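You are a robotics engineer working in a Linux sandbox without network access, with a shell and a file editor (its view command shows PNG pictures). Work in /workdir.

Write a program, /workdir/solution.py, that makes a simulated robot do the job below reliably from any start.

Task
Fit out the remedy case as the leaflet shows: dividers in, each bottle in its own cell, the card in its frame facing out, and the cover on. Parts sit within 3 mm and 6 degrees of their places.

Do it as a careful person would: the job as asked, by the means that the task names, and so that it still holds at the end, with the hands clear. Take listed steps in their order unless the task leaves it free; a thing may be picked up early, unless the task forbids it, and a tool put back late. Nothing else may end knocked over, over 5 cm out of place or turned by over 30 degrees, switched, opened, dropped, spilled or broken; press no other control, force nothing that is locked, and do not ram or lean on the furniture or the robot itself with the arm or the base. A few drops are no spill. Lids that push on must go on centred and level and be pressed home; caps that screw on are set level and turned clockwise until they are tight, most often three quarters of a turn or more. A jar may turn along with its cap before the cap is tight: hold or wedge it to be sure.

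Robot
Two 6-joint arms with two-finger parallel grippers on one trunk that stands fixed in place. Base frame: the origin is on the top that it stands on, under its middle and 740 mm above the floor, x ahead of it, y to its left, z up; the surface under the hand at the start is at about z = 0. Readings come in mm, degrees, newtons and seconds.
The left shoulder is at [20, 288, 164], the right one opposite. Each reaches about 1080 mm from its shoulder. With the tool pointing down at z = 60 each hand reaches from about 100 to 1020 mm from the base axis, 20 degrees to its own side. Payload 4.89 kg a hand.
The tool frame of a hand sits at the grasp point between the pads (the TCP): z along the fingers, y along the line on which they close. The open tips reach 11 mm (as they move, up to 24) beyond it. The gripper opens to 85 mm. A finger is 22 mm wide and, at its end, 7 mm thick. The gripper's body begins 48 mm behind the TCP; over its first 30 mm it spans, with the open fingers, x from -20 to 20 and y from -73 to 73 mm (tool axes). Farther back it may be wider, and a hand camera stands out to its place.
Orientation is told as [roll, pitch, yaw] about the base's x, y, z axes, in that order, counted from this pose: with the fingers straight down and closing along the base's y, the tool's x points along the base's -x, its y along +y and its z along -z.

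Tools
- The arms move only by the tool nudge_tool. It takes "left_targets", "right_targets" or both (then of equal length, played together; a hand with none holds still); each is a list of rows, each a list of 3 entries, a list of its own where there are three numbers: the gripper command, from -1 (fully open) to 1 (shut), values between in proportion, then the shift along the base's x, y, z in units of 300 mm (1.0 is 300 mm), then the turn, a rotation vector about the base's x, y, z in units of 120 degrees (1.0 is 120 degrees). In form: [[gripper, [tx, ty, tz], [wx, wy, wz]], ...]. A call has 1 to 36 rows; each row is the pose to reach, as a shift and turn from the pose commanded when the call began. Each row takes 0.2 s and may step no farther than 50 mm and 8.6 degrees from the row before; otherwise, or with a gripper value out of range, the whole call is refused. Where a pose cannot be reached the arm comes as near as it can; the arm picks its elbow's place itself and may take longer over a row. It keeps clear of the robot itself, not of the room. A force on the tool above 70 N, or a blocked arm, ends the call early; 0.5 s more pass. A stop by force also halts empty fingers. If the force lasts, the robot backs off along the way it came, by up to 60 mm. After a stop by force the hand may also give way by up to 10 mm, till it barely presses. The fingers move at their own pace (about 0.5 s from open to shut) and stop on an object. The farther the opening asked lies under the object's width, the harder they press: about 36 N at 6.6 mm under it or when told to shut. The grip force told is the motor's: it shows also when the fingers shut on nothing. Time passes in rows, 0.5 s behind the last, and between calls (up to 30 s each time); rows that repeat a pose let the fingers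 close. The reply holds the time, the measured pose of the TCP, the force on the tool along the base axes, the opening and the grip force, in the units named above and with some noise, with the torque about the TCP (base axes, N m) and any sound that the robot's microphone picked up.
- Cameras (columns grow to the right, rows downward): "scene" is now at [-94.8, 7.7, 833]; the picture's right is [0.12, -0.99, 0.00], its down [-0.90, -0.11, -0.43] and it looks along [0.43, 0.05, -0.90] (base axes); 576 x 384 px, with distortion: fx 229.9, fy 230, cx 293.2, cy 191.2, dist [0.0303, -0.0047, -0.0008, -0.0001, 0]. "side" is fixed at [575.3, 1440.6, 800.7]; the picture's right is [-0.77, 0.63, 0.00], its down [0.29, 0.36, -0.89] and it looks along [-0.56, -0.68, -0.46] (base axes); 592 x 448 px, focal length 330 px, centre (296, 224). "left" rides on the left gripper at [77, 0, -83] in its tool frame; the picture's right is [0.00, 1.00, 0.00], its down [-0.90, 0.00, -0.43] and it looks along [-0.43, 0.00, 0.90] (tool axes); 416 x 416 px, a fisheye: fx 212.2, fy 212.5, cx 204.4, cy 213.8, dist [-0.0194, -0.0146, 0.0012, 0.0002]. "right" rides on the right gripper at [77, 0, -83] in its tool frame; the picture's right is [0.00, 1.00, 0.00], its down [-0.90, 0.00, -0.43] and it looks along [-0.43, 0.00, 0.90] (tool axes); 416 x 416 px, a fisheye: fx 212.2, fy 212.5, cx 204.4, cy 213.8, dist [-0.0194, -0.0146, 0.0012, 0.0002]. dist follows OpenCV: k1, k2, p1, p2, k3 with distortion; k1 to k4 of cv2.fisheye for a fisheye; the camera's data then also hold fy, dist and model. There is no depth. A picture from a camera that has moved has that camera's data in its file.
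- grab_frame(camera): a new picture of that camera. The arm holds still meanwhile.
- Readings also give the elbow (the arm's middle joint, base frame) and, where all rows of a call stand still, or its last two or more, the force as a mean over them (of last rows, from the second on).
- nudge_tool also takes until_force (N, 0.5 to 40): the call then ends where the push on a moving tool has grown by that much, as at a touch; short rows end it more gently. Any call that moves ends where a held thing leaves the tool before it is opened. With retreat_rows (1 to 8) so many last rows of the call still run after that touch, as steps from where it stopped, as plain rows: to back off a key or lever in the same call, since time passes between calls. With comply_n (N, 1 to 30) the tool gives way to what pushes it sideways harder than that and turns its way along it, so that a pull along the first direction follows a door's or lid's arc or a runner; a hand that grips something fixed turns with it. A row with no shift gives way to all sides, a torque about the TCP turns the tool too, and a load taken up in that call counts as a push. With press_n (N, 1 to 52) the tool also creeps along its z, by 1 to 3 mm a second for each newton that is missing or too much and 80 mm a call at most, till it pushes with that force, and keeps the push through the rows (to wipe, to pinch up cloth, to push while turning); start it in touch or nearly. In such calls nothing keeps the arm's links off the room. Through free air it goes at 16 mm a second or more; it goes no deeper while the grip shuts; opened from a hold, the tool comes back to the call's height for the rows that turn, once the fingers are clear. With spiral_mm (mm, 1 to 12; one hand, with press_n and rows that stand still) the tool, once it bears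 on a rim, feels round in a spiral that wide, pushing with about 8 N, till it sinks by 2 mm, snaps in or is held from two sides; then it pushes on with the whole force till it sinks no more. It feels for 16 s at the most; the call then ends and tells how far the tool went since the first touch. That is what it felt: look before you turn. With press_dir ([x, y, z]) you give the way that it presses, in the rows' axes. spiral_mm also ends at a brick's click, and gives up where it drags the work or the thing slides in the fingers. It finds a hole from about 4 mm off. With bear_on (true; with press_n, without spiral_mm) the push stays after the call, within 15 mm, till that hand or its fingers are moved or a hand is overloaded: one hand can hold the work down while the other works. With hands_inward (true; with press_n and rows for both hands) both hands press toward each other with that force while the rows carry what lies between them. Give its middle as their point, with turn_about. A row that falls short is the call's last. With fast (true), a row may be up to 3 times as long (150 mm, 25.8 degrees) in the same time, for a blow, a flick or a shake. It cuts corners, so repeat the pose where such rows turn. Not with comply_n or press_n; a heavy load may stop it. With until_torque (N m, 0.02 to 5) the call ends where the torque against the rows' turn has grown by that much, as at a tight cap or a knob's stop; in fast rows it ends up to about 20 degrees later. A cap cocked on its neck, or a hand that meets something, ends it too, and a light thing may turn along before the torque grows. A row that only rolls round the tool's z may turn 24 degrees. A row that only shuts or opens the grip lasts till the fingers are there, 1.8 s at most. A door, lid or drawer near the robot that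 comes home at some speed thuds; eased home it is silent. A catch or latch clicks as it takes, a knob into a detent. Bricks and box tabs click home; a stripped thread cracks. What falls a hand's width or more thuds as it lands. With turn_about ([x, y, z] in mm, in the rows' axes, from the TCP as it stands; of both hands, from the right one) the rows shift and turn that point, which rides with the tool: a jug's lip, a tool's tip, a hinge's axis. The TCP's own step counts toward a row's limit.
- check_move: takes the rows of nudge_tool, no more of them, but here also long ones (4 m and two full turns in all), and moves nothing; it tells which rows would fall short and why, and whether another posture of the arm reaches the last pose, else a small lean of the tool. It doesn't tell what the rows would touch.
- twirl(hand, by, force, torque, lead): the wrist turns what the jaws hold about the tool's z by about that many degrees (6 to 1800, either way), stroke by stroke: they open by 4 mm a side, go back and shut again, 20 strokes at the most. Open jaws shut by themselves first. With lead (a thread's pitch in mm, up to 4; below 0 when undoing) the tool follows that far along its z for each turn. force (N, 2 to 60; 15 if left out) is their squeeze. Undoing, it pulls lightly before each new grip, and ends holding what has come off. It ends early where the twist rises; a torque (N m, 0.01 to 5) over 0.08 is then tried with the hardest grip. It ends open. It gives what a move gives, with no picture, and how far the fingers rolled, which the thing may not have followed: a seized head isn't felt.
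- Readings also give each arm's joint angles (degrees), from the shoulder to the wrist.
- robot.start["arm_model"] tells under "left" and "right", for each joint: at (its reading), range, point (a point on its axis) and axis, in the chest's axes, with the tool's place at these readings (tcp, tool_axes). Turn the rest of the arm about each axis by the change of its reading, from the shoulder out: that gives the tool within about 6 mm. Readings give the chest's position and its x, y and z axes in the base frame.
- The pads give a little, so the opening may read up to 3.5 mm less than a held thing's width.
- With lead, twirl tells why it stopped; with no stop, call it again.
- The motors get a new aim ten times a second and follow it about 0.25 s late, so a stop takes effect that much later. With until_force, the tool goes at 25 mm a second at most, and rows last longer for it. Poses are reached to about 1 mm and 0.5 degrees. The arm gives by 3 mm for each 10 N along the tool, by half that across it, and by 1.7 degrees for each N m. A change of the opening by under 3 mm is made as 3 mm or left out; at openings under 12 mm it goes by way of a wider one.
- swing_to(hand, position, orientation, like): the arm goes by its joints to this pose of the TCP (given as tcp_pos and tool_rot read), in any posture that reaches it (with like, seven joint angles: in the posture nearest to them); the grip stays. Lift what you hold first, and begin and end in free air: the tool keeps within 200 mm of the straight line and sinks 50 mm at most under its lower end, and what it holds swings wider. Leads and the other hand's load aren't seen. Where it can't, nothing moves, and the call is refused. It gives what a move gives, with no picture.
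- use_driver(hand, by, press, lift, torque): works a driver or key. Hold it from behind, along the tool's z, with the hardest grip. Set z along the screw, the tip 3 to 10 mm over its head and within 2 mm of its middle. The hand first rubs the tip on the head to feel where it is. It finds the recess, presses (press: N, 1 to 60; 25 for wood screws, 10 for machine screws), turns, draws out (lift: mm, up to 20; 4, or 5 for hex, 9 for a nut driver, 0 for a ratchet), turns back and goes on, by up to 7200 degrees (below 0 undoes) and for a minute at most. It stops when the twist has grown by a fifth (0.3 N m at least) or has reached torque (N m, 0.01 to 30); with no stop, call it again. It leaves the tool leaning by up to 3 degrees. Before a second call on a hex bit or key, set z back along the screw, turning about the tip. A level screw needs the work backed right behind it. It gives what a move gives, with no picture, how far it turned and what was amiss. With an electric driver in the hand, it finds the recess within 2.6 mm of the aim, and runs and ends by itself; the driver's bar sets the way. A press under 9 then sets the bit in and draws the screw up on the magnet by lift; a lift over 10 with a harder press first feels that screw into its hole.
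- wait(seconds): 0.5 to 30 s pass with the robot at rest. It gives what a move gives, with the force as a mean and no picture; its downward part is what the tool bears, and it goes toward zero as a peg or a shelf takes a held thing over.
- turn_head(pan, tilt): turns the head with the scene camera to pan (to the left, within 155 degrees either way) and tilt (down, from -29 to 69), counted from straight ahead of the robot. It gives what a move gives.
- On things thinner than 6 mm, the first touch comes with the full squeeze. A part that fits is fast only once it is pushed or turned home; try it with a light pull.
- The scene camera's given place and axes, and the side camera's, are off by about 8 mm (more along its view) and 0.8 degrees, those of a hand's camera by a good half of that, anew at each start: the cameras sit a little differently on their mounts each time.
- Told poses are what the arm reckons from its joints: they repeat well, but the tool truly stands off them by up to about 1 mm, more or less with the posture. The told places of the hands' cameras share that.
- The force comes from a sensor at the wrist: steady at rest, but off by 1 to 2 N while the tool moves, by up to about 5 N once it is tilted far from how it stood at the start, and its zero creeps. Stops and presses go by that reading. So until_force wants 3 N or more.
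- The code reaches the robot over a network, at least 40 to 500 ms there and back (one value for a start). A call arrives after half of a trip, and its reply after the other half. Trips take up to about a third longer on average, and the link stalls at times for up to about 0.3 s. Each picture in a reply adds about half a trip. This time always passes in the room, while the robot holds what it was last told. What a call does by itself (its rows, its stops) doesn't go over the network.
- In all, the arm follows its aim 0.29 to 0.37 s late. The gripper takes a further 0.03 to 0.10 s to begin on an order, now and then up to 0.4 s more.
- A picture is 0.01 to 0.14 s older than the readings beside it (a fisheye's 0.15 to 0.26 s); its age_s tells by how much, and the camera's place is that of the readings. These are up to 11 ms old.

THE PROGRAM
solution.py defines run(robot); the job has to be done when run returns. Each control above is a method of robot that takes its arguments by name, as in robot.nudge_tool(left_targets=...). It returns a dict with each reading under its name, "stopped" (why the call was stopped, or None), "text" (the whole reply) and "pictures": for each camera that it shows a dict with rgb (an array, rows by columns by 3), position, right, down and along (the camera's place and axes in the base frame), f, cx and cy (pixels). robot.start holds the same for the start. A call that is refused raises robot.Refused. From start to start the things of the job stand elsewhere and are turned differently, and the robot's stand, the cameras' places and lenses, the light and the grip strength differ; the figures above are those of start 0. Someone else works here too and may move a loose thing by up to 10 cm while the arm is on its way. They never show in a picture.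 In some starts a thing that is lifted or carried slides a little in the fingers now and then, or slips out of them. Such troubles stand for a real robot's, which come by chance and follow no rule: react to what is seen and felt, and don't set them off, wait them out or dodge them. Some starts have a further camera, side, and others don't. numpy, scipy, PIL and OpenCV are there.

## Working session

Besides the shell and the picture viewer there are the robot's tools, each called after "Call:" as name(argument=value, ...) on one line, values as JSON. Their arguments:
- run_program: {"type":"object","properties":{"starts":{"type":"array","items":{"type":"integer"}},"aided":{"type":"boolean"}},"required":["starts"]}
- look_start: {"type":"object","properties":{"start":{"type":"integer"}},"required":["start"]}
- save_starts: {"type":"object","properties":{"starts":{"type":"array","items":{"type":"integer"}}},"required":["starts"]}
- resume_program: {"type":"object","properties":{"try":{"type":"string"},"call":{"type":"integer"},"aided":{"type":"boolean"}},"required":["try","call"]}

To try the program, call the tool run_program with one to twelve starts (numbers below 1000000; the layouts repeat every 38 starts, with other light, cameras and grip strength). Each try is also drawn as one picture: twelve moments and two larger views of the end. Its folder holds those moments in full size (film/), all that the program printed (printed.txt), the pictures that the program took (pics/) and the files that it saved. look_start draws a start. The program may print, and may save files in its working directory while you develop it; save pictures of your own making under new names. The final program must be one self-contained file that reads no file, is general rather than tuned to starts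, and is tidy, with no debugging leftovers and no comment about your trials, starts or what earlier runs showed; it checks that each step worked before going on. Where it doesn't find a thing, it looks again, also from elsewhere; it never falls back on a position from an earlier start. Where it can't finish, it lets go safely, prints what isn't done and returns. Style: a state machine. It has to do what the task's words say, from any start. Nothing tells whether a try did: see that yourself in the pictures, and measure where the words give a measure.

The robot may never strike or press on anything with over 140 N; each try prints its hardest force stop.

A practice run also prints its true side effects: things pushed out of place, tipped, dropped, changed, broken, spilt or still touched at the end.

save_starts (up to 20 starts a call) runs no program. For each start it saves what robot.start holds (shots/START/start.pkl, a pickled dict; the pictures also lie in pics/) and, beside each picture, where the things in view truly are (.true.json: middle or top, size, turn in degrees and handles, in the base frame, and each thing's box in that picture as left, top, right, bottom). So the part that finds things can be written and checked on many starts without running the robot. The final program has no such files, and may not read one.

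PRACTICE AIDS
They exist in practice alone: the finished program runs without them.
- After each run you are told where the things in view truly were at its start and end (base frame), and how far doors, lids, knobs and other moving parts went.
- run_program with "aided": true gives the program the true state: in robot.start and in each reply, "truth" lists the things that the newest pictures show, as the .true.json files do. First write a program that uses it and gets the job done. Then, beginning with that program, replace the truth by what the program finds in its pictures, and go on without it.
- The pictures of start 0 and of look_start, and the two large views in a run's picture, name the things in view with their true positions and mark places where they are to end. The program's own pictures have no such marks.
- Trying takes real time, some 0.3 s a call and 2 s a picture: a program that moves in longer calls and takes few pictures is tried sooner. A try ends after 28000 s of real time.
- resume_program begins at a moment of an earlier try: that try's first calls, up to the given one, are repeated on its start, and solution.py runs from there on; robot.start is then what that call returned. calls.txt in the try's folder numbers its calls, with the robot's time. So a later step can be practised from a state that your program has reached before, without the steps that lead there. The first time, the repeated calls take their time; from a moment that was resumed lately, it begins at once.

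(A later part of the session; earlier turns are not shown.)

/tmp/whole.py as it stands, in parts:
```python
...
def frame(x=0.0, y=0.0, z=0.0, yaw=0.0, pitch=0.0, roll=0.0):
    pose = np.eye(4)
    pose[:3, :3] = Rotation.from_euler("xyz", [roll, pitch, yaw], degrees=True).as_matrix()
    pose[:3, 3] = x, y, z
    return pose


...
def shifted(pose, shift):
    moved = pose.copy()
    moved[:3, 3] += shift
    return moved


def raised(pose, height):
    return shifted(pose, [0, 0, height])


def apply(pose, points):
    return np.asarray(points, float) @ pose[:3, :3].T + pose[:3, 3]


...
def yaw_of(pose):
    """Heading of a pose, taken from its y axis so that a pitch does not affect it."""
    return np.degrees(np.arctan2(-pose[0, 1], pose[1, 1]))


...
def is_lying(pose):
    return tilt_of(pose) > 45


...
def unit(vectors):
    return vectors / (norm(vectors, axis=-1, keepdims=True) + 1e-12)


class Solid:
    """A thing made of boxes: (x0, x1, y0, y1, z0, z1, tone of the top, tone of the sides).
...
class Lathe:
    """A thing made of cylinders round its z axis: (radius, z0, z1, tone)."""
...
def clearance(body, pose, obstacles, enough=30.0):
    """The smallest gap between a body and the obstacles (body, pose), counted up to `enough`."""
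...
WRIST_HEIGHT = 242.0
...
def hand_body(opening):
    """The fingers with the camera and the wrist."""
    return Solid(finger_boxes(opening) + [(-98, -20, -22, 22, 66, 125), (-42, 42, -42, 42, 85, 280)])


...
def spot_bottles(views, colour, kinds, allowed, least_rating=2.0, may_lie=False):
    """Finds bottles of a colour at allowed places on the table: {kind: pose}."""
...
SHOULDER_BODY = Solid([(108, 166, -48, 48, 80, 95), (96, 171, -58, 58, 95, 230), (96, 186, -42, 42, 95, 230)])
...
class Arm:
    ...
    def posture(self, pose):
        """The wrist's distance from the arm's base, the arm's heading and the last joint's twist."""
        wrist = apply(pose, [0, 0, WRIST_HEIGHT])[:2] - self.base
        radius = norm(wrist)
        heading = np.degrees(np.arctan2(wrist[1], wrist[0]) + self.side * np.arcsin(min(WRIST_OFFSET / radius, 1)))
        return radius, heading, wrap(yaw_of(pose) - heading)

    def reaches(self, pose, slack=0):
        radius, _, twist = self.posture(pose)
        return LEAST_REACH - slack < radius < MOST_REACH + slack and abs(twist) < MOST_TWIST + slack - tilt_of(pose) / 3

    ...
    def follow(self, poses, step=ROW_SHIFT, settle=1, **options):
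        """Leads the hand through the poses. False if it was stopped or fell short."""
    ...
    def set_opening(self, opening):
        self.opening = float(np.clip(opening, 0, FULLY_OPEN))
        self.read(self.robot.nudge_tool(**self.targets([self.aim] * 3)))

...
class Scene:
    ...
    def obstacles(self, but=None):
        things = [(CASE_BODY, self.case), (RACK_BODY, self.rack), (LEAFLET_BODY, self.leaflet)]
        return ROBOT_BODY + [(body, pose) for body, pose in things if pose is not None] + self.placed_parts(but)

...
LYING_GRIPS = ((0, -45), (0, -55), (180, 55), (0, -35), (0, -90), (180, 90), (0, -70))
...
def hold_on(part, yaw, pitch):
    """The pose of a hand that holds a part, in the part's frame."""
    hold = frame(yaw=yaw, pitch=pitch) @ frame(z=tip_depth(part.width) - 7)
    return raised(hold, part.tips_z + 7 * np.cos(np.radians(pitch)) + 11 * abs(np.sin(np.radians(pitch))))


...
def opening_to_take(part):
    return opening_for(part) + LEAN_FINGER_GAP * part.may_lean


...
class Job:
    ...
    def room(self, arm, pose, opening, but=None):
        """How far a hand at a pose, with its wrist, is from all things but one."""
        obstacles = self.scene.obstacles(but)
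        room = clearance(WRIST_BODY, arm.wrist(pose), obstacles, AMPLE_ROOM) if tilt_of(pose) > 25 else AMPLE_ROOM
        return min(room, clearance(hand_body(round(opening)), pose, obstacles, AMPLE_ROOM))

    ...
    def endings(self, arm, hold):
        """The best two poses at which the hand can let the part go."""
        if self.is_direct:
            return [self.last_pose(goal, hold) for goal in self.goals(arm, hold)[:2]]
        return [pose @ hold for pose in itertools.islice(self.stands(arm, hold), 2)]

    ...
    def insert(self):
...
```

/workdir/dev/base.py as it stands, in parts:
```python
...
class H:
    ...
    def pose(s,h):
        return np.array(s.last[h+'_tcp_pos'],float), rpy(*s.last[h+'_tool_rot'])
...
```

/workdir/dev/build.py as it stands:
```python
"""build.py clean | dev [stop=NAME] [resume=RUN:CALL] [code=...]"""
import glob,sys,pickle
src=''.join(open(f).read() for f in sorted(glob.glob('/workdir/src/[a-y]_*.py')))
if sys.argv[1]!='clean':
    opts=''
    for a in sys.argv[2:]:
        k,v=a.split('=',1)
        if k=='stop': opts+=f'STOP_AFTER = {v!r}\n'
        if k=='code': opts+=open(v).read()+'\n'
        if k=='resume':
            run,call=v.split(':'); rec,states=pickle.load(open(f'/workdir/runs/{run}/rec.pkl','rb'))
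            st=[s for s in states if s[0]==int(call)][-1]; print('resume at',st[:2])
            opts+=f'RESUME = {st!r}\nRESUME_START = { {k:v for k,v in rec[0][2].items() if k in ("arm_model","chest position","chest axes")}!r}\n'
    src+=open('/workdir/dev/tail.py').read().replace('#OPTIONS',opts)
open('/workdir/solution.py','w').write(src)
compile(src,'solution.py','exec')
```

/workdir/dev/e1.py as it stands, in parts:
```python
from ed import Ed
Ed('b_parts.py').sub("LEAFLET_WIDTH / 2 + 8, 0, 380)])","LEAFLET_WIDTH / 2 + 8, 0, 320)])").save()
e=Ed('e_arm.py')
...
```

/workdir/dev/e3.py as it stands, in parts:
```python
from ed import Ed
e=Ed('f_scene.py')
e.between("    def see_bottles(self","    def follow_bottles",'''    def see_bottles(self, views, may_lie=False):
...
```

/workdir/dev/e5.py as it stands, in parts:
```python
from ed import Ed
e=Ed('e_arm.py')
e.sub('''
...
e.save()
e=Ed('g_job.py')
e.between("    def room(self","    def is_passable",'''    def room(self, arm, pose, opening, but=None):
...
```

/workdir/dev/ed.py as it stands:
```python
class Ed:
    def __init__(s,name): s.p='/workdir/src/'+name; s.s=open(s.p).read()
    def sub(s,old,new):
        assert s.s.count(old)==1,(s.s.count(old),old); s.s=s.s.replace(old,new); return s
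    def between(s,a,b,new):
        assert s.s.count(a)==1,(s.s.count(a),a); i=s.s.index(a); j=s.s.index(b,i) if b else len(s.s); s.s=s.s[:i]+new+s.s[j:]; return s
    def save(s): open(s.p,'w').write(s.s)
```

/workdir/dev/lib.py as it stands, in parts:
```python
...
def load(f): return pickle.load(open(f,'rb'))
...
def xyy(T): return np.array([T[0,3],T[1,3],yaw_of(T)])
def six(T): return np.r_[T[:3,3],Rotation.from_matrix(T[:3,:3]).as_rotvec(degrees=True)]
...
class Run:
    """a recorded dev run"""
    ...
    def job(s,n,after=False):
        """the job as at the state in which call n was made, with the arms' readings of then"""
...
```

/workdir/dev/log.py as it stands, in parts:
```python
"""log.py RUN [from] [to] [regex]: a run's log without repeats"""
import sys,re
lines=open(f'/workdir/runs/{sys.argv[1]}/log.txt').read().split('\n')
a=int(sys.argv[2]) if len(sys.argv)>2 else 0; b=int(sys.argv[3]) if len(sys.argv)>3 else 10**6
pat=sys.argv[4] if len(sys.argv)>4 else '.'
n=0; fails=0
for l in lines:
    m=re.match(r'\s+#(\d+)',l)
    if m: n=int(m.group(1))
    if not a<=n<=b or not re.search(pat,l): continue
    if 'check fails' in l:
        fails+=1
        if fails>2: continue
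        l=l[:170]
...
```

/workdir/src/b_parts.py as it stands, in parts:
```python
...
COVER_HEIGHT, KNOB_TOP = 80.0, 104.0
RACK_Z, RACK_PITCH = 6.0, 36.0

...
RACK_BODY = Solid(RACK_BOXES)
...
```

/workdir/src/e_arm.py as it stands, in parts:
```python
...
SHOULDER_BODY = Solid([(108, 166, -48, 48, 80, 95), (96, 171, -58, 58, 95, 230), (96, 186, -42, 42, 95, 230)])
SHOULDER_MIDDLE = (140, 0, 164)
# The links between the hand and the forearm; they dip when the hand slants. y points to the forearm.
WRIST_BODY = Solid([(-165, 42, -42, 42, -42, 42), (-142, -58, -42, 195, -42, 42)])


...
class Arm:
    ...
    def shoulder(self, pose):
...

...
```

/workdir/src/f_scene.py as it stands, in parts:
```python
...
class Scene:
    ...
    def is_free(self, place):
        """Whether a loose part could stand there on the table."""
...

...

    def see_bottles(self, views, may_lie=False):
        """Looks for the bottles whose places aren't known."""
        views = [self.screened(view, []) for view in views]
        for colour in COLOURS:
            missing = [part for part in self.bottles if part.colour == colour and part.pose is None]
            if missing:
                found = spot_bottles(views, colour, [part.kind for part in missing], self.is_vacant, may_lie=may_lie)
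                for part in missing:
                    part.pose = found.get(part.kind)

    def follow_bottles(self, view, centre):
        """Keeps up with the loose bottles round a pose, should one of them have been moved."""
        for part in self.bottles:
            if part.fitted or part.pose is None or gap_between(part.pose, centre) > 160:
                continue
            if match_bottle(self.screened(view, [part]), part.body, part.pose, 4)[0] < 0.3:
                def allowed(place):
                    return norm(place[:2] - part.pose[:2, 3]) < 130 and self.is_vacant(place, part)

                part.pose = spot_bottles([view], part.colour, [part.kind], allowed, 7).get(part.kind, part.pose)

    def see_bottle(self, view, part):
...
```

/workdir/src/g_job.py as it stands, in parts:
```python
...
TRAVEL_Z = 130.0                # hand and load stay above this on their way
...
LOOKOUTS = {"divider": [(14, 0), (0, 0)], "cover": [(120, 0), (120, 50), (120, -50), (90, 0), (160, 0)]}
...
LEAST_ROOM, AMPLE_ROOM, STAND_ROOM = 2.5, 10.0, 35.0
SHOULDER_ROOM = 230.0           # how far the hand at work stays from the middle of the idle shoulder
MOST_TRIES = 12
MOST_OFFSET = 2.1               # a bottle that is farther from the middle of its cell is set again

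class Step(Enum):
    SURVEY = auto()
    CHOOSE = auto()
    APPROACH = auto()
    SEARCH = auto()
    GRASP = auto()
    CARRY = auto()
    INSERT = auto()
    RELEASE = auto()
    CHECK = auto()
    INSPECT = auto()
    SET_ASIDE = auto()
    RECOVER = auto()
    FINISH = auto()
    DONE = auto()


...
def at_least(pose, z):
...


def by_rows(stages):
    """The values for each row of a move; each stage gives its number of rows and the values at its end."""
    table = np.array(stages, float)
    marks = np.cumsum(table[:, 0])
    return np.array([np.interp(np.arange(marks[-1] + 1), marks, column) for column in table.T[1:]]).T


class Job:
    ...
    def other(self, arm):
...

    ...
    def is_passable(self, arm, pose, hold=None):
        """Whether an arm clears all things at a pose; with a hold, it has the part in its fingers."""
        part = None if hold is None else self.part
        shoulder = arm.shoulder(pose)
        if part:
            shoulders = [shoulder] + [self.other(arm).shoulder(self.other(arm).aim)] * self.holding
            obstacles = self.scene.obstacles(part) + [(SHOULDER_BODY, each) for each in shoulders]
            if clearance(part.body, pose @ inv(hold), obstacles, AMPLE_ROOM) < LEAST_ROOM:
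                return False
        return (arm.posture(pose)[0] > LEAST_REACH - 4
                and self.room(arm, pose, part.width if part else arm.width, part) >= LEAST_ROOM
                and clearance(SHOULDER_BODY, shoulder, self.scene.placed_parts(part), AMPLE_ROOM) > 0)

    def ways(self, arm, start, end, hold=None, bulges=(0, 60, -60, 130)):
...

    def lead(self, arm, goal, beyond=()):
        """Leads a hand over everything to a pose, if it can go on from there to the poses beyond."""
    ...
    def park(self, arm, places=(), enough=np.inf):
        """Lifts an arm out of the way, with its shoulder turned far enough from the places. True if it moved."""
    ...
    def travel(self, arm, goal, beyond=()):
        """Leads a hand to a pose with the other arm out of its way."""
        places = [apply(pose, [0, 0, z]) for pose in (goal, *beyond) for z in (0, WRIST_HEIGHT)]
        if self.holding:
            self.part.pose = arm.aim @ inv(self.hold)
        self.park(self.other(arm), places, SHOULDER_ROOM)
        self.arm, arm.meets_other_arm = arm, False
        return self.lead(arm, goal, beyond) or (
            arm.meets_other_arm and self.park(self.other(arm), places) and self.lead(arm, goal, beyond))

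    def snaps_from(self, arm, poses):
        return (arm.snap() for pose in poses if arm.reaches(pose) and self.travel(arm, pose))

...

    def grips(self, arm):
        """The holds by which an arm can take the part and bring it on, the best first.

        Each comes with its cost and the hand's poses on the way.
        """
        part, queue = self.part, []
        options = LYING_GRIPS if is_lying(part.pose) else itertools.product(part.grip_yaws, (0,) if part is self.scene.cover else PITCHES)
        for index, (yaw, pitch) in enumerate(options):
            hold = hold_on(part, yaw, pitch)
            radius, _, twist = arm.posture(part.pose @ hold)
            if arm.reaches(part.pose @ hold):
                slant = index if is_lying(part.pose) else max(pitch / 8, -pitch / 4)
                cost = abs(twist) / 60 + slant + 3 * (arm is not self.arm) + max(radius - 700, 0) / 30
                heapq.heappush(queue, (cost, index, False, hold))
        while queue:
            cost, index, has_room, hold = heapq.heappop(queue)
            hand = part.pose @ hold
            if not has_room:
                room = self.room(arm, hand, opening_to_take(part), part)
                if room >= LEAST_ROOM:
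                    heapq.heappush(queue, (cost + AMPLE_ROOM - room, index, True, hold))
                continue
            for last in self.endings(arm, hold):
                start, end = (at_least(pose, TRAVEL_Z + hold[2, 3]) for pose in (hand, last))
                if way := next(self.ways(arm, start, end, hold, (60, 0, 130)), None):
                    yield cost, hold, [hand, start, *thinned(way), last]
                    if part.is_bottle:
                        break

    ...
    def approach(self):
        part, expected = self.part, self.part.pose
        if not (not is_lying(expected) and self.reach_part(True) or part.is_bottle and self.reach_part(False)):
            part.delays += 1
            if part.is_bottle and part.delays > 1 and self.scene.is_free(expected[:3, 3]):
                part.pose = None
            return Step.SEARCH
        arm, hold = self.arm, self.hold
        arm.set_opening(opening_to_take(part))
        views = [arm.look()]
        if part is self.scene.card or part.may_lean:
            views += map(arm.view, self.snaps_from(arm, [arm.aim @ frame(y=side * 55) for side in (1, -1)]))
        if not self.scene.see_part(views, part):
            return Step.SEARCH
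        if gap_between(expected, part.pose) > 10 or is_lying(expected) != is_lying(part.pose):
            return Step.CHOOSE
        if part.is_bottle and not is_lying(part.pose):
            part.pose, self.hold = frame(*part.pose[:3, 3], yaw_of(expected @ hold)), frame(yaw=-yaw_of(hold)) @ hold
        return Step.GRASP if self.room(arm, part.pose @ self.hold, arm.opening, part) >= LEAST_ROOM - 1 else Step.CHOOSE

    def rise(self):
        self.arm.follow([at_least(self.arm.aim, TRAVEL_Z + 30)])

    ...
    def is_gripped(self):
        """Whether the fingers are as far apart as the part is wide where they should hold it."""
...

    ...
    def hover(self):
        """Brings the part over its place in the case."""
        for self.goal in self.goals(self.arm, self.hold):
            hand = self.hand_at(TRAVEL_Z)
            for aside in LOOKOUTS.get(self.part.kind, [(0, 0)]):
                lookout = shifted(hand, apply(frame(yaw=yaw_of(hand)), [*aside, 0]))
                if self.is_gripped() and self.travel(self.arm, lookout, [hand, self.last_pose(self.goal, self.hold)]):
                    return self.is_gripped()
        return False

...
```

```bash
cd /workdir; python3 dev/log.py 026_start21 480 545 | cut -c1-180 | head -80; python3 dev/log.py 026_start30 596 700 'INSPECT|APPROACH|offset_in|RELEASE' | cut -c1-120
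```

```text
#481 862s l rows 7  pos [330.1,60.1,329.6] rot [0,9.9,0] F [0.3,-0.1,0.3] T [0.03,0.01,-0.04] w 16.8
#482 pic
#484 866s l rows 13  pos [449.9,285.8,600.4] rot [0.1,0,0.1] F [0.2,-0.2,0.7] T [0.03,0.01,-0.02] w 16.8
#486 869s r rows 11  pos [330.3,-330,330.1] rot [0,10.2,0.1] F [0.4,0.1,1.1] T [0.01,0.03,0.01] w 41.6
#487 pic
#489 871s r rows 7  pos [470.1,-329.9,300] rot [-0.2,0,0.1] F [0.5,-0.1,0.5] T [0.03,0.07,0.02] w 41.6
#490 pic
#492 874s r rows 8  pos [469.9,-129.4,300.2] rot [0,0,0.1] F [0.8,-0.5,1.1] T [0.07,0.11,0.01] w 41.6
#493 pic
#495 876s r rows 7  pos [330.5,-130.2,329.7] rot [0,10,0.1] F [1.5,-0.3,0.1] T [0.07,0.21,-0.01] w 41.6
#496 pic
fit see_case q 0.74 n 4902 at [286.3,23.6,0,0,0,-92.7] moved [-0.4,-0.2,0,0,0,-0.2]
cpu 7.2
CHOOSE
APPROACH green pill bottle
#498 889s l rows 19  pos [166.4,817.9,599.8] rot [0.1,0.2,94] F [0.4,0,0.6] T [-0.02,0.05,-0.02] w 16.8
#500 896s r rows 33  pos [160.9,117.4,159.8] rot [0.1,20.1,-138.3] F [0.9,-1.5,1.9] T [0.14,0.17,0.11] w 41.6
#501 898s r rows 3  pos [161,117.3,159.9] rot [0.1,20.1,-138.3] F [1,-1.4,2] T [0.12,0.2,0.11] w 41.6
#502 pic
fit see_bottle q 0.89 n 88 at [215.3,163.9,17.1,140.6,90,0] moved [0,-0.5,1,-0.4,0,0]
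GRASP green pill bottle
#503 900s r rows 5  pos [158.6,116.9,68.7] rot [0.1,20.1,-140.5] F [0.6,-0.9,2.1] T [0.05,0.17,0.07] w 41.6
#504 903s r rows 9 uf6} pos [158.5,117.3,32.7] rot [0.1,20.1,-140.5] F [0.6,-1,1.8] T [0.07,0.15,0.07] w 41.6
#505 904s r rows 3  pos [158.5,117.3,32.8] rot [0.1,20.2,-140.5] F [0.7,-1,2] T [0.12,0.18,0.1] w 26.5
#506 pic
fit see_hold q 0.68 n 100 at [215.3,163.8,18.9,154.9,89.8,14.3] moved [-1.5,0.2,0,-0,0,0]
SET_ASIDE green pill bottle
#507 908s r rows 16  pos [158.6,117.1,243.2] rot [0.1,20.1,-140.5] F [0.3,-1.1,0.5] T [0.1,0.1,0.07] w 26.5
TRUTH fennel pill bottle [190,143,17] yaw -51 -> [190,143,228] yaw -51 tilt 90
#509 916s r rows 33  pos [388,-159.8,243.3] rot [-0.2,20,0.1] F [0.5,0.1,0.2] T [0.02,0.03,0] w 26.5
TRUTH fennel pill bottle [190,143,228] yaw -51 -> [348,-160,228] yaw 90 tilt 90
#510 918s r rows 2  pos [388,-159.8,243.3] rot [-0.2,20,0.2] F [-0.1,0,0.1] T [0.03,-0.05,-0.01] w 26.5
#511 925s r rows 36 uf4} pos [388.5,-160,68.9] rot [-0.2,19.9,-0.3] F [0.8,0.9,0.3] T [-0.08,0.05,0.05] w 26.5
#512 929s r rows 17 uf4} pos [388.7,-160.1,32.9] rot [-0.2,20.2,-0.3] F [0,0.2,1] T [0,-0.04,0.01] w 26.5 STOP stopped in row 14 (right hand): the force on the tool changed by as m
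TRUTH fennel pill bottle [349,-160,53] yaw 90 -> [349,-160,17] yaw 90 tilt 90
#513 930s r rows 3  pos [388.6,-160.1,32.9] rot [0.2,19.9,-0.2] F [0.5,0,0] T [0.04,0.07,-0.02] w 38.4
TRUTH fennel pill bottle [349,-160,17] yaw 90 -> [349,-154,18] yaw 90 tilt 90
#514 932s r rows 6  pos [388.1,-160.8,160.1] rot [0.2,19.8,-0.2] F [-0.3,0.4,0.3] T [-0.03,-0.04,-0.02] w 38.4
TRUTH fennel pill bottle [349,-154,18] yaw 90 -> [349,-147,18] yaw 89 tilt 90
CHOOSE
APPROACH green pill bottle
#516 935s r rows 7  pos [394.4,-160.2,160.2] rot [0.3,44.8,0.3] F [-1.1,-0.1,0] T [0.05,-0.1,-0.03] w 38.4
#517 936s r rows 3  pos [394.4,-160.2,160.2] rot [0.3,44.8,0.3] F [-0.9,0,-0.2] T [0.05,-0.08,-0.01] w 42.3
#518 pic
fit see_bottle q 0.72 n 87 at [314.9,-146.5,17.1,0.7,90,0] moved [0,0.1,1.1,0.7,0,0]
CHOOSE
APPROACH green pill bottle
#520 939s r rows 4  pos [394.4,-147.5,160] rot [0.3,44.8,-0.5] F [-0.8,0.3,-1] T [0.02,0.01,0] w 42.3
#521 940s r rows 3  pos [394.4,-147.5,160] rot [0.3,44.8,-0.5] F [-1.2,0.2,-0.7] T [0.02,-0.07,-0.01] w 42.3
#522 pic
fit see_bottle q 0.82 n 91 at [314.9,-146.5,17.1,1.2,90,0] moved [0,-0.1,1.2,0.4,0,0]
GRASP green pill bottle
#523 943s r rows 5  pos [393.8,-148.1,67.1] rot [0.3,45,-1] F [-1.2,0.4,-0.2] T [0.02,-0.1,0.02] w 42.1
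TRUTH fennel pill bottle [349,-147,18] yaw 89 -> [290,-150,18] yaw 96 tilt 90
#524 945s r rows 9 uf6} pos [394.3,-147.8,28.6] rot [0.3,44.9,-1] F [-1.2,0.7,-0.4] T [-0.01,-0.09,0.04] w 42.1
#525 947s r rows 3  pos [394.4,-147.8,28.8] rot [0.1,44.9,-1.2] F [-1,0.4,-0.6] T [0.03,-0.04,0.01] w 0
#526 949s r rows 3  pos [394.4,-147.8,28.7] rot [0.1,44.9,-1.2] F [-0.8,0.6,-0.1] T [0,-0.07,0.05] w 42.1
#527 950s r rows 4  pos [394.1,-148.6,160.1] rot [0.2,44.8,-1.2] F [-0.8,0.6,-0.5] T [-0.03,-0.02,0.03] w 42.3
CHOOSE
APPROACH green pill bottle
#529 952s r rows 4  pos [394,-148.6,160] rot [0.1,44.9,-1.2] F [-0.8,0.4,-0.9] T [0,0.02,0] w 42.3
#530 953s r rows 3  pos [394,-148.6,160] rot [0.1,44.9,-1.2] F [-1.1,0.7,-1] T [-0.03,0.01,0.04] w 42.3
#531 pic
fit see_bottle q 0.32 n 82 at [297.4,-150.9,0,0,0,0] moved [-0.3,-2,0,0,0,0]
CHOOSE
APPROACH green pill bottle
#533 958s r rows 13  pos [297.6,-151.1,159.6] rot [0,0.1,29.8] F [1,-1.1,1.4] T [0.18,0.14,0.01] w 42.3
#534 959s r rows 3  pos [297.6,-151.1,159.6] rot [0,0.2,29.8] F [0.9,-0.5,1.8] T [0.09,0.14,0.01] w 42.3
#535 pic
fit see_bottle q 0.23 n 70 at [268.6,-157.8,0,0,0,0] moved [1.7,1.6,0,0,0,0]
CHOOSE
APPROACH green pill bottle
#537 962s r rows 4  pos [268.4,-157.9,159.4] rot [-0.1,-0.1,30.3] F [0.9,-0.2,1] T [0.06,0.14,0] w 42.3
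#538 963s r rows 3  pos [268.4,-157.9,159.4] rot [-0.1,0,30.3] F [0.9,-0.2,1] T [0.06,0.13,0.01] w 42.3
#539 pic
fit see_bottle q 0.27 n 83 at [266,-159.4,0,0,0,0] moved [2,1.1,0,0,0,0]
GRASP green pill bottle
#540 965s r rows 4  pos [266.3,-159.3,101] rot [-0.1,0,30.3] F [1.2,0.1,1.5] T [0,0.17,0.01] w 42.1
#541 967s r rows 6 uf6} pos [266.1,-159,78.7] rot [-0.1,0,29.8] F [0.5,-0.1,1.5] T [0.02,0.07,0.01] w 42.1
#542 969s r rows 3  pos [266.1,-159,78.7] rot [-0.1,0,29.8] F [0.6,-0.2,1.5] T [0.04,0.09,0] w 0
fit offset_in_case q 0.75 n 59 at [292.9,204.7,8,0,0,-176.5] moved [-0.5,-0.1,0,0,0,-0]
INSPECT card
fit offset_in_case q 0.50 n 124 at [343.8,119,8,0,0,-176.5] moved [0.2,-0.1,0,0,0,0]
fit offset_in_case q 0.63 n 122 at [298,114.8,8,0,0,-176.5] moved [-0.3,0.4,0,0,0,0]
fit offset_in_case q 0.52 n 129 at [252.8,113,8,0,0,-176.5] moved [0.8,1,0,0,0,0]
fit offset_in_case q 0.56 n 123 at [208.7,111.2,8,0,0,-176.5] moved [1.6,0.8,0,0,0,0]
fit offset_in_case q 0.72 n 117 at [337.8,163.9,8,0,0,-176.5] moved [-0.1,0.1,0,0,0,0]
fit offset_in_case q 0.62 n 99 at [295.4,161.2,8,0,0,-176.5] moved [-0.1,0.3,0,0,0,0]
fit offset_in_case q 0.49 n 100 at [250.7,158.8,8,0,0,-176.5] moved [0.1,-0.9,0,0,0,0]
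fit offset_in_case q 0.60 n 114 at [207,155.3,8,0,0,-176.5] moved [-0.2,-0.1,0,0,0,0]
fit offset_in_case q 0.80 n 114 at [336.3,207.7,8,0,0,-176.5] moved [-0.5,-0.4,0,0,0,0]
fit offset_in_case q 0.62 n 111 at [292.3,204.9,8,0,0,-176.5] moved [-1.6,-0.6,0,0,0,0]
fit offset_in_case q 0.63 n 110 at [248.8,202.2,8,0,0,-176.5] moved [1.6,-0.9,0,0,0,0]
fit offset_in_case q 0.50 n 113 at [205.7,200.7,8,0,0,-176.5] moved [0.6,-0.6,0,0,0,0]
APPROACH red dropper bottle
RELEASE red dropper bottle
fit offset_in_case q 0.74 n 72 at [341.4,119.8,8,0,0,-176.6] moved [-0.9,-0.1,0,0,0,-0]
APPROACH blue dropper bottle
RELEASE blue dropper bottle
fit offset_in_case q 0.70 n 67 at [253.9,114.4,8,0,0,-176.5] moved [0.9,-0.6,0,0,0,0]
INSPECT card
fit offset_in_case q 0.48 n 126 at [342,119.3,8,0,0,-176.4] moved [-0.6,0.2,0,0,0,0]
fit offset_in_case q 0.58 n 122 at [298.2,114.9,8,0,0,-176.4] moved [-0.3,0.3,0,0,0,0]
fit offset_in_case q 0.56 n 132 at [253.9,112.3,8,0,0,-176.4] moved [0.6,1.1,0,0,0,0]
fit offset_in_case q 0.54 n 124 at [207.8,110.9,8,0,0,-176.4] moved [0.9,0.9,0,0,0,0]
fit offset_in_case q 0.73 n 109 at [337.8,163.9,8,0,0,-176.4] moved [-0.1,0.2,0,0,0,0]
fit offset_in_case q 0.53 n 101 at [295.7,161,8,0,0,-176.4] moved [-0.2,0.6,0,0,0,0]
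fit offset_in_case q 0.50 n 99 at [251,159,8,0,0,-176.4] moved [-0.2,-1.1,0,0,0,0]
fit offset_in_case q 0.62 n 121 at [207.1,155.4,8,0,0,-176.4] moved [-0.2,-0.2,0,0,0,0]
fit offset_in_case q 0.81 n 113 at [336.6,207.8,8,0,0,-176.4] moved [-0.7,-0.5,0,0,0,0]
fit offset_in_case q 0.61 n 109 at [292.3,204.8,8,0,0,-176.4] moved [-1.6,-0.6,0,0,0,0]
fit offset_in_case q 0.53 n 103 at [249,202,8,0,0,-176.4] moved [3,-0.5,0,0,0,0]
fit offset_in_case q 0.59 n 109 at [205.6,200.5,8,0,0,-176.4] moved [0.7,-0.4,0,0,0,0]
APPROACH blue dropper bottle
RELEASE blue dropper bottle
fit offset_in_case q 0.77 n 64 at [254,115.6,8,0,0,-176.6] moved [0.5,-0.3,0,0,0,-0]
APPROACH green dropper bottle
RELEASE green dropper bottle
fit offset_in_case q 0.87 n 70 at [209.6,111.6,8,0,0,-176.7] moved [-0.4,-0.1,0,0,0,0]
INSPECT card
fit offset_in_case q 0.52 n 119 at [342.1,119.2,8,0,0,-176.4] moved [-0.7,0.2,0,0,0,0]
fit offset_in_case q 0.58 n 124 at [298.3,114.7,8,0,0,-176.4] moved [-0.4,0.5,0,0,0,0]
fit offset_in_case q 0.55 n 126 at [254.1,113.9,8,0,0,-176.4] moved [0.1,0.9,0,0,0,0]
fit offset_in_case q 0.56 n 134 at [208.5,110,8,0,0,-176.4] moved [1.1,1.1,0,0,0,0]
fit offset_in_case q 0.73 n 109 at [337.6,163.8,8,0,0,-176.4] moved [0.1,0.2,0,0,0,0]
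fit offset_in_case q 0.56 n 101 at [295.4,161.1,8,0,0,-176.4] moved [-0.1,0.4,0,0,0,0]
fit offset_in_case q 0.49 n 100 at [250.8,159,8,0,0,-176.4] moved [0.6,-0.3,0,0,0,0]
fit offset_in_case q 0.61 n 113 at [207.2,155.3,8,0,0,-176.4] moved [-0.3,-0.1,0,0,0,0]
fit offset_in_case q 0.81 n 109 at [336.5,207.6,8,0,0,-176.4] moved [-0.7,-0.3,0,0,0,0]
fit offset_in_case q 0.62 n 108 at [292.3,204.8,8,0,0,-176.4] moved [-1.7,-0.6,0,0,0,0]
fit offset_in_case q 0.58 n 111 at [249,202.1,8,0,0,-176.4] moved [-0.5,-1.7,0,0,0,0]
fit offset_in_case q 0.58 n 114 at [205.4,200.8,8,0,0,-176.4] moved [0.8,-0.8,0,0,0,0]
APPROACH green dropper bottle
RELEASE green dropper bottle
fit offset_in_case q 0.88 n 66 at [208.9,112.1,8,0,0,-176.6] moved [-0.4,-0.2,0,0,0,-0]
INSPECT card
```

```bash
cd /workdir/dev; cat > /tmp/t.py <<'E'
import sys; sys.path.insert(0,'/workdir/dev')
from lib import *
for name,n in (('026_start36',683),('026_start36',711),('026_start2',392)):
    r=Run(name); job=r.job(n); job.is_direct=False
    if name.endswith('2'): job.part=job.scene.bottles[1]
    part=job.part; print(name,part.name,six(part.pose),apply(part.pose,[0,0,100]), xyy(job.scene.case))
    for arm in job.arms:
        for g in LYING_GRIPS:
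            hold=hold_on(part,*g); hand=part.pose@hold
            obs=job.scene.obstacles(part); op=opening_to_take(part)
            rooms=[(round(clearance(hand_body(op),hand,[ob],10),1),i) for i,ob in enumerate(obs)]
            print(arm.name,g,np.round(arm.posture(hand)),arm.reaches(hand),round(job.room(arm,hand,op,part),1),[x for x in rooms if x[0]<3], len(job.endings(arm,hold)) if arm.reaches(hand) else '')
E
python3 /tmp/t.py;  python3 log.py 026_start36 682 712 | cut -c1-180 | head
```

```text
#682 pic
fit see_case q 0.73 n 321 at [213.8,-67.9,0,0,0,-93.2] moved [-0.2,-0.1,0,0,0,-0]
fit offset_in_case q 0.97 n 35 at [165.5,-130.5,8,0,0,-93.2] moved [1,0.4,0,0,0,-0]
CHOOSE
APPROACH yellow dropper bottle
SEARCH yellow dropper bottle
#684 1094s r rows 19  pos [449.6,-286.3,599.9] rot [-0.3,0,-0.2] F [0.1,0.3,-1.1] T [-0.04,0.03,0] w 37.6
#686 1097s l rows 11  pos [329.7,379.7,330.3] rot [-0.2,10,-0.2] F [1.1,1.1,0.3] T [-0.14,0.15,0.07] w 42
#687 pic
#689 1100s l rows 7  pos [470,379.4,299.8] rot [-0.2,0.2,-0.2] F [0.1,0.7,-0.4] T [-0.11,0.03,0.02] w 42Traceback (most recent call last):
  File "/tmp/t.py", line 6, in <module>
    part=job.part; print(name,part.name,six(part.pose),apply(part.pose,[0,0,100]), xyy(job.scene.case))
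                                        ~~~^^^^^^^^^^^
  File "/workdir/dev/lib.py", line 28, in six
    def six(T): return np.r_[T[:3,3],Rotation.from_matrix(T[:3,:3]).as_rotvec(degrees=True)]
                             ~^^^^^^
TypeError: 'NoneType' object is not subscriptable
```

```bash
cd /workdir/dev; sed -i "s/(('026_start36',683),('026_start36',711),('026_start2',392))/(('026_start36',682),('026_start36',682),('026_start2',391))/; s/if name.endswith('2'): job.part=job.scene.bottles\[1\]/k=globals().get('k',-1)+1; job.part=job.scene.bottles[(1,6,1)[k]]/" /tmp/t.py; python3 /tmp/t.py
```

```text
026_start36 yellow dropper bottle [ 194.13 -267.92   16.7    -3.53   89.95    3.53] [ 293.82 -260.07   16.7 ] [213.82 -68.16 -93.2 ]
left (0, -45) [773. -50.  54.] True -9.0 [(np.float64(-9.0), 18)] 2
left (0, -55) [759. -52.  56.] True -8.8 [(np.float64(-8.8), 18)] 2
left (180, 55) [ 759.  -52. -124.] True -8.8 [(np.float64(-8.8), 18)] 2
left (0, -35) [786. -48.  53.] True -9.1 [(np.float64(-9.1), 18)] 2
left (0, -90) [713. -62.  67.] True -7.4 [(np.float64(-7.4), 18)] 2
left (180, 90) [ 713.  -62. -113.] True -7.4 [(np.float64(-7.4), 18)] 2
left (0, -70) [737. -56.  60.] True -8.4 [(np.float64(-8.4), 18)] 2
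right (0, -45) [426.   5.  -1.] True -9.0 [(np.float64(-9.0), 18)] 2
right (0, -55) [394.   6.  -1.] True -8.8 [(np.float64(-8.8), 18)] 2
right (180, 55) [394.   6. 179.] False -8.8 [(np.float64(-8.8), 18)] 
right (0, -35) [453.   5.  -1.] True -9.1 [(np.float64(-9.1), 18)] 2
right (0, -90) [259.   6.  -2.] True -7.4 [(np.float64(-7.4), 18)] 2
right (180, 90) [259.   6. 178.] False -7.4 [(np.float64(-7.4), 18)] 
right (0, -70) [339.   6.  -1.] True -8.4 [(np.float64(-8.4), 18)] 2
026_start36 red spray bottle [ 256.15 -227.29   15.7    -9.42   89.64    9.42] [ 353.97 -206.5    15.7 ] [213.82 -68.16 -93.2 ]
left (0, -45) [744. -43.  55.] True -24.7 [(np.float64(-24.7), 25)] 2
left (0, -55) [731. -45.  57.] True -21.6 [(np.float64(-21.6), 25)] 2
left (180, 55) [ 731.  -45. -123.] True -21.6 [(np.float64(-21.6), 25)] 2
left (0, -35) [757. -41.  53.] True -19.9 [(np.float64(-19.7), 7), (np.float64(-28.2), 25)] 2
left (0, -90) [687. -56.  68.] True -3.9 [(np.float64(-3.9), 25)] 2
left (180, 90) [ 687.  -56. -112.] True -3.9 [(np.float64(-3.9), 25)] 2
left (0, -70) [710. -49.  61.] True -14.3 [(np.float64(-14.3), 25)] 2
right (0, -45) [512.  14.  -2.] True -24.7 [(np.float64(-24.7), 25)] 2
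right (0, -55) [480.  14.  -2.] True -21.6 [(np.float64(-21.6), 25)] 2
right (180, 55) [480.  14. 178.] False -21.6 [(np.float64(-21.6), 25)] 
right (0, -35) [540.  13.  -1.] True -19.7 [(np.float64(-19.7), 7), (np.float64(-28.2), 25)] 2
right (0, -90) [340.  15.  -3.] True -3.9 [(np.float64(-3.9), 25)] 2
right (180, 90) [340.  15. 177.] False -3.9 [(np.float64(-3.9), 25)] 
right (0, -70) [423.  14.  -2.] True -14.3 [(np.float64(-14.3), 25)] 2
026_start2 yellow dropper bottle [312.76 -16.3   16.7  -34.01  85.26  34.01] [385.3   52.53  16.7 ] [318.27 157.98 -87.06]
left (0, -45) [510. -15.  59.] True -4.7 [(np.float64(-4.7), 5), (np.float64(-4.7), 14), (np.float64(-15.5), 15), (np.float64(-21.1), 25)] 2
left (0, -55) [502. -19.  62.] True -4.8 [(np.float64(-4.8), 5), (np.float64(-1.9), 14), (np.float64(-19.8), 15), (np.float64(-10.8), 25)] 2
left (180, 55) [ 502.  -19. -118.] True -4.8 [(np.float64(-4.8), 5), (np.float64(-1.9), 14), (np.float64(-19.8), 15), (np.float64(-39.5), 25)] 2
left (0, -35) [518. -13.  56.] True -9.2 [(np.float64(-9.2), 5), (np.float64(-3.6), 11), (np.float64(-7.1), 14), (np.float64(-10.9), 15), (np.float64(-36.8), 25)] 2
left (0, -90) [492. -36.  79.] True 0.2 [(np.float64(0.2), 5)] 2
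left (180, 90) [ 492.  -36. -101.] True 0.2 [(np.float64(0.2), 5)] 2
left (0, -70) [492. -25.  69.] True -4.7 [(np.float64(-4.7), 5), (np.float64(-12.4), 15)] 2
right (0, -45) [728.  42.   1.] True -4.7 [(np.float64(-4.7), 5), (np.float64(-4.7), 14), (np.float64(-15.5), 15), (np.float64(-21.1), 25)] 2
right (0, -55) [694.  42.   1.] True -4.8 [(np.float64(-4.8), 5), (np.float64(-1.9), 14), (np.float64(-19.8), 15), (np.float64(-10.8), 25)] 2
right (180, 55) [ 694.   42. -179.] False -4.8 [(np.float64(-4.8), 5), (np.float64(-1.9), 14), (np.float64(-19.8), 15), (np.float64(-39.5), 25)] 
right (0, -35) [755.  42.   1.] True -9.2 [(np.float64(-9.2), 5), (np.float64(-3.6), 11), (np.float64(-7.1), 14), (np.float64(-10.9), 15), (np.float64(-36.8), 25)] 2
right (0, -90) [546.  42.   2.] True 0.2 [(np.float64(0.2), 5)] 2
right (180, 90) [ 546.   42. -178.] False 0.2 [(np.float64(0.2), 5)] 
right (0, -70) [635.  42.   1.] True -4.7 [(np.float64(-4.7), 5), (np.float64(-12.4), 15)] 2
```

```bash
cd /workdir; cat > /tmp/e.py <<'E'
import sys; sys.path.insert(0,'/workdir/dev')
from ed import Ed
Ed('e_arm.py').sub("SHOULDER_MIDDLE = (140, 0, 164)\n",'''SHOULDER_MIDDLE = (140, 0, 164)
# A carried part gives the base and the shoulder a wider berth.
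BASE_SPACE, SHOULDER_SPACE = Lathe([(104, 85, 160), (104, 160, 240)]), Solid([(0, 220, -80, 80, 80, 400)])
''').save()
Ed('f_scene.py').sub('''                part.pose = spot_bottles([view], part.colour, [part.kind], allowed, 7).get(part.kind, part.pose)
''','''                found = spot_bottles([view], part.colour, [part.kind], allowed, 7, is_lying(part.pose))
                part.pose = found.get(part.kind, part.pose)
''').save()
g=Ed('g_job.py')
g.between('''        if part:
            shoulders = [shoulder]''','''            if clearance(part.body, pose @ inv(hold)''','''        if part:
            shoulders = [shoulder] + [self.other(arm).shoulder(self.other(arm).aim)] * self.holding
            obstacles = (self.scene.obstacles(part) + [(SHOULDER_SPACE, each) for each in shoulders]
                         + [(BASE_SPACE, frame(*each.base)) for each in self.arms])
''')
g.between('''        places = [apply(pose, [0, 0, z]) for pose in (goal, *beyond)''','''    def snaps_from''','''        poses = [goal, *beyond] + [arm.aim] * self.holding
        places = [apply(pose, [0, 0, z]) for pose in poses for z in (0, WRIST_HEIGHT)]
        if self.holding:
            self.part.pose = arm.aim @ inv(self.hold)
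        self.park(self.other(arm), places, SHOULDER_ROOM)
        self.arm, arm.meets_other_arm = arm, False
        return self.lead(arm, goal, beyond) or (
            (arm.meets_other_arm or self.holding) and self.park(self.other(arm), places) and self.lead(arm, goal, beyond))

''')
g.sub('''                if way := next(self.ways(arm, start, end, hold, (60, 0, 130)), None):
''','''                if self.lookouts(arm, end, hold) and (way := next(self.ways(arm, start, end, hold, (60, 0, 130)), None)):
''')
g.sub('''    def grips(self, arm):
''','''    def lookouts(self, arm, hand, hold):
        """Poses beside a hand's pose over the case from which the camera sees past the part."""
        poses = [shifted(hand, apply(frame(yaw=yaw_of(hand)), [*aside, 0])) for aside in LOOKOUTS.get(self.part.kind, [(0, 0)])]
        return [pose for pose in poses if self.is_passable(arm, pose, hold)]

    def grips(self, arm):
''')
g.between('''            for aside in LOOKOUTS.get(self.part.kind, [(0, 0)]):
''','''                if self.is_gripped() and self.travel''','''            for lookout in self.lookouts(self.arm, hand, self.hold):
''')
g.save()
E
python3 /tmp/e.py; sed -n '/def hover/,/def carry/p' src/g_job.py
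```

```text
    def hover(self):
        """Brings the part over its place in the case."""
        for self.goal in self.goals(self.arm, self.hold):
            hand = self.hand_at(TRAVEL_Z)
            for lookout in self.lookouts(self.arm, hand, self.hold):
                if self.is_gripped() and self.travel(self.arm, lookout, [hand, self.last_pose(self.goal, self.hold)]):
                    return self.is_gripped()
        return False

    def carry(self):
```

```bash
cd /workdir; cat > /tmp/e.py <<'E'
import sys; sys.path.insert(0,'/workdir/dev')
from ed import Ed
g=Ed('g_job.py')
g.between('''    def lookouts(self, arm, hand, hold):''','''    def grips''','')
g.sub('''def by_rows(stages):''','''def lookouts(part, hand):
    return [shifted(hand, apply(frame(yaw=yaw_of(hand)), [*aside, 0])) for aside in LOOKOUTS.get(part.kind, [(0, 0)])]


def by_rows(stages):''')
g.sub("for lookout in self.lookouts(self.arm, hand, self.hold):","for lookout in lookouts(self.part, hand):")
g.sub('''                if self.lookouts(arm, end, hold) and (way := next(self.ways(arm, start, end, hold, (60, 0, 130)), None)):
''','''                can_look = any(self.is_passable(arm, pose, hold) for pose in lookouts(part, end))
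                if way := can_look and next(self.ways(arm, start, end, hold, (60, 0, 130)), None):
''')
g.sub('''    SEARCH = auto()
''','''    SEARCH = auto()
    MAKE_ROOM = auto()
''')
g.sub('''MOST_TRIES = 12
''','''RACK_HOLD, RACK_OPENING, RACK_SHIFT = frame(0, 50, 28), 76, 40.0
MOST_TRIES = 12
''')
g.between('''            part.delays += 1
            if part.is_bottle and''','''        arm, hold = self.arm, self.hold
        arm.set_opening(opening_to_take''','''            part.delays += 1
            if part.delays > 1:
                self.scene.doubt(part)
            return Step.MAKE_ROOM if part is self.scene.card and part.in_rack is not None and part.delays == 2 else Step.SEARCH
''')
g.sub('''    def rise(self):
''','''    def make_room(self):
        """Slides the rack a little way out from an arm's base, where no hand can get at the card."""
        scene = self.scene
        outward = unit(min((scene.card.pose[:2, 3] - arm.base for arm in self.arms), key=norm))
        others = [thing for thing in scene.obstacles(scene.card) if thing[0] is not RACK_BODY]
        for turn, arm, yaw in itertools.product((0, 35, -35), self.arms, (90, -90)):
            racks = [scene.rack, shifted(scene.rack, apply(frame(yaw=turn), [*outward * RACK_SHIFT, 0]))]
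            start, end = hands = [rack @ RACK_HOLD @ frame(yaw=yaw) for rack in racks]
            rooms = [clearance(RACK_BODY, racks[1], others)] + [clearance(hand_body(RACK_OPENING), hand, others) for hand in hands]
            if min(rooms) >= LEAST_ROOM and arm.reaches(start) and self.travel(arm, at_least(start, TRAVEL_Z + 30), hands):
                arm.set_opening(RACK_OPENING)
                if arm.follow([raised(start, 25)]) and arm.follow([start], 5, until_force=6):
                    arm.set_opening(0)
                    if abs(arm.width - RAILS_WIDTH) < 4:
                        arm.follow([end], 5, until_force=15)
                    arm.set_opening(RACK_OPENING)
                self.rise()
                break
        return Step.SEARCH

    def rise(self):
''')
g.sub('''            arm.set_opening(opening_to_take(part))
        self.rise()
        return Step.CHOOSE
''','''            arm.set_opening(opening_to_take(part))
        self.rise()
        if part.tries > 1:
            self.scene.doubt(part)
        return Step.CHOOSE
''')
g.save()
Ed('b_parts.py').sub('''RACK_Z, RACK_PITCH = 6.0, 36.0''','''RACK_Z, RACK_PITCH, RAILS_WIDTH = 6.0, 36.0, 56.0''').save()
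Ed('f_scene.py').sub('''    def see_bottles(self, views, may_lie=False):''','''    def doubt(self, part):
        """Forgets where a bottle on the table is, so that it is looked for afresh."""
        if part.is_bottle and self.is_free(part.pose[:3, 3]):
            part.pose = None

    def see_bottles(self, views, may_lie=False):''').save()
E
python3 /tmp/e.py; cd dev; cat > t53.py <<'E'
"""planning with and without the wider berths, all layouts"""
from lib import *
S=load('surveys.pkl'); S.update({k:(f'026_start{k}',60) for k in (16,20,23,24)})
pickle.dump(S,open('surveys.pkl','wb')) if sys.argv[1]=='0' else None
NEW=(whole.BASE_SPACE,whole.SHOULDER_SPACE); OLD=(Lathe([(80,0,240)]),SHOULDER_BODY)
for k in sorted(S)[int(sys.argv[1])::2]:
    run,call=S[k]; job=Run(run).job(call+1); sc=job.scene; out=[]
    for p in sc.parts:
        if p.pose is not None and not p.fitted:
            job.part=p; job.is_direct=True; job.holding=False; res=[]
            for whole.BASE_SPACE,whole.SHOULDER_SPACE in (OLD,NEW):
                res.append([len(list(itertools.islice(job.grips(a),4 if not p.is_bottle else 1))) for a in job.arms])
            if res[0]!=res[1] or not sum(res[1]): out.append(f'{p.name} {res}')
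        p.pose=sc.case@p.home; p.fitted=True; p.in_rack=None
    print(k,out,flush=True)
E
sleep 1; cp surveys.pkl /tmp/surveys_old.pkl; (timeout 570 python3 t53.py 0 > /tmp/o0 &  sleep 3; timeout 565 python3 t53.py 1 > /tmp/o1; wait); cat /tmp/o0 /tmp/o1 | sort -n
```

```text
0 []
1 []
2 []
3 []
4 []
5 []
6 []
7 []
8 []
9 []
10 []
11 []
12 []
13 []
14 []
15 []
16 []
17 []
18 []
19 []
20 ['short divider 3 [[2, 1], [1, 1]]']
21 []
22 []
23 ['short divider 3 [[2, 4], [1, 4]]']
24 []
25 []
26 []
27 []
28 []
29 []
30 []
31 []
32 []
33 []
34 []
35 []
```

```bash
cd /workdir && python3 dev/build.py dev && wc -l src/* solution.py && ls runs | tail -12
```

```text
   196 src/a_head.py
   142 src/b_parts.py
    41 src/c_gripper.py
   372 src/d_vision.py
   151 src/e_arm.py
   186 src/f_scene.py
   659 src/g_job.py
  1853 solution.py
  3600 total
025_start30
025_start36
026_start16
026_start2
026_start20
026_start21
026_start23
026_start24
026_start30
026_start36
027_start23
028_start23
```

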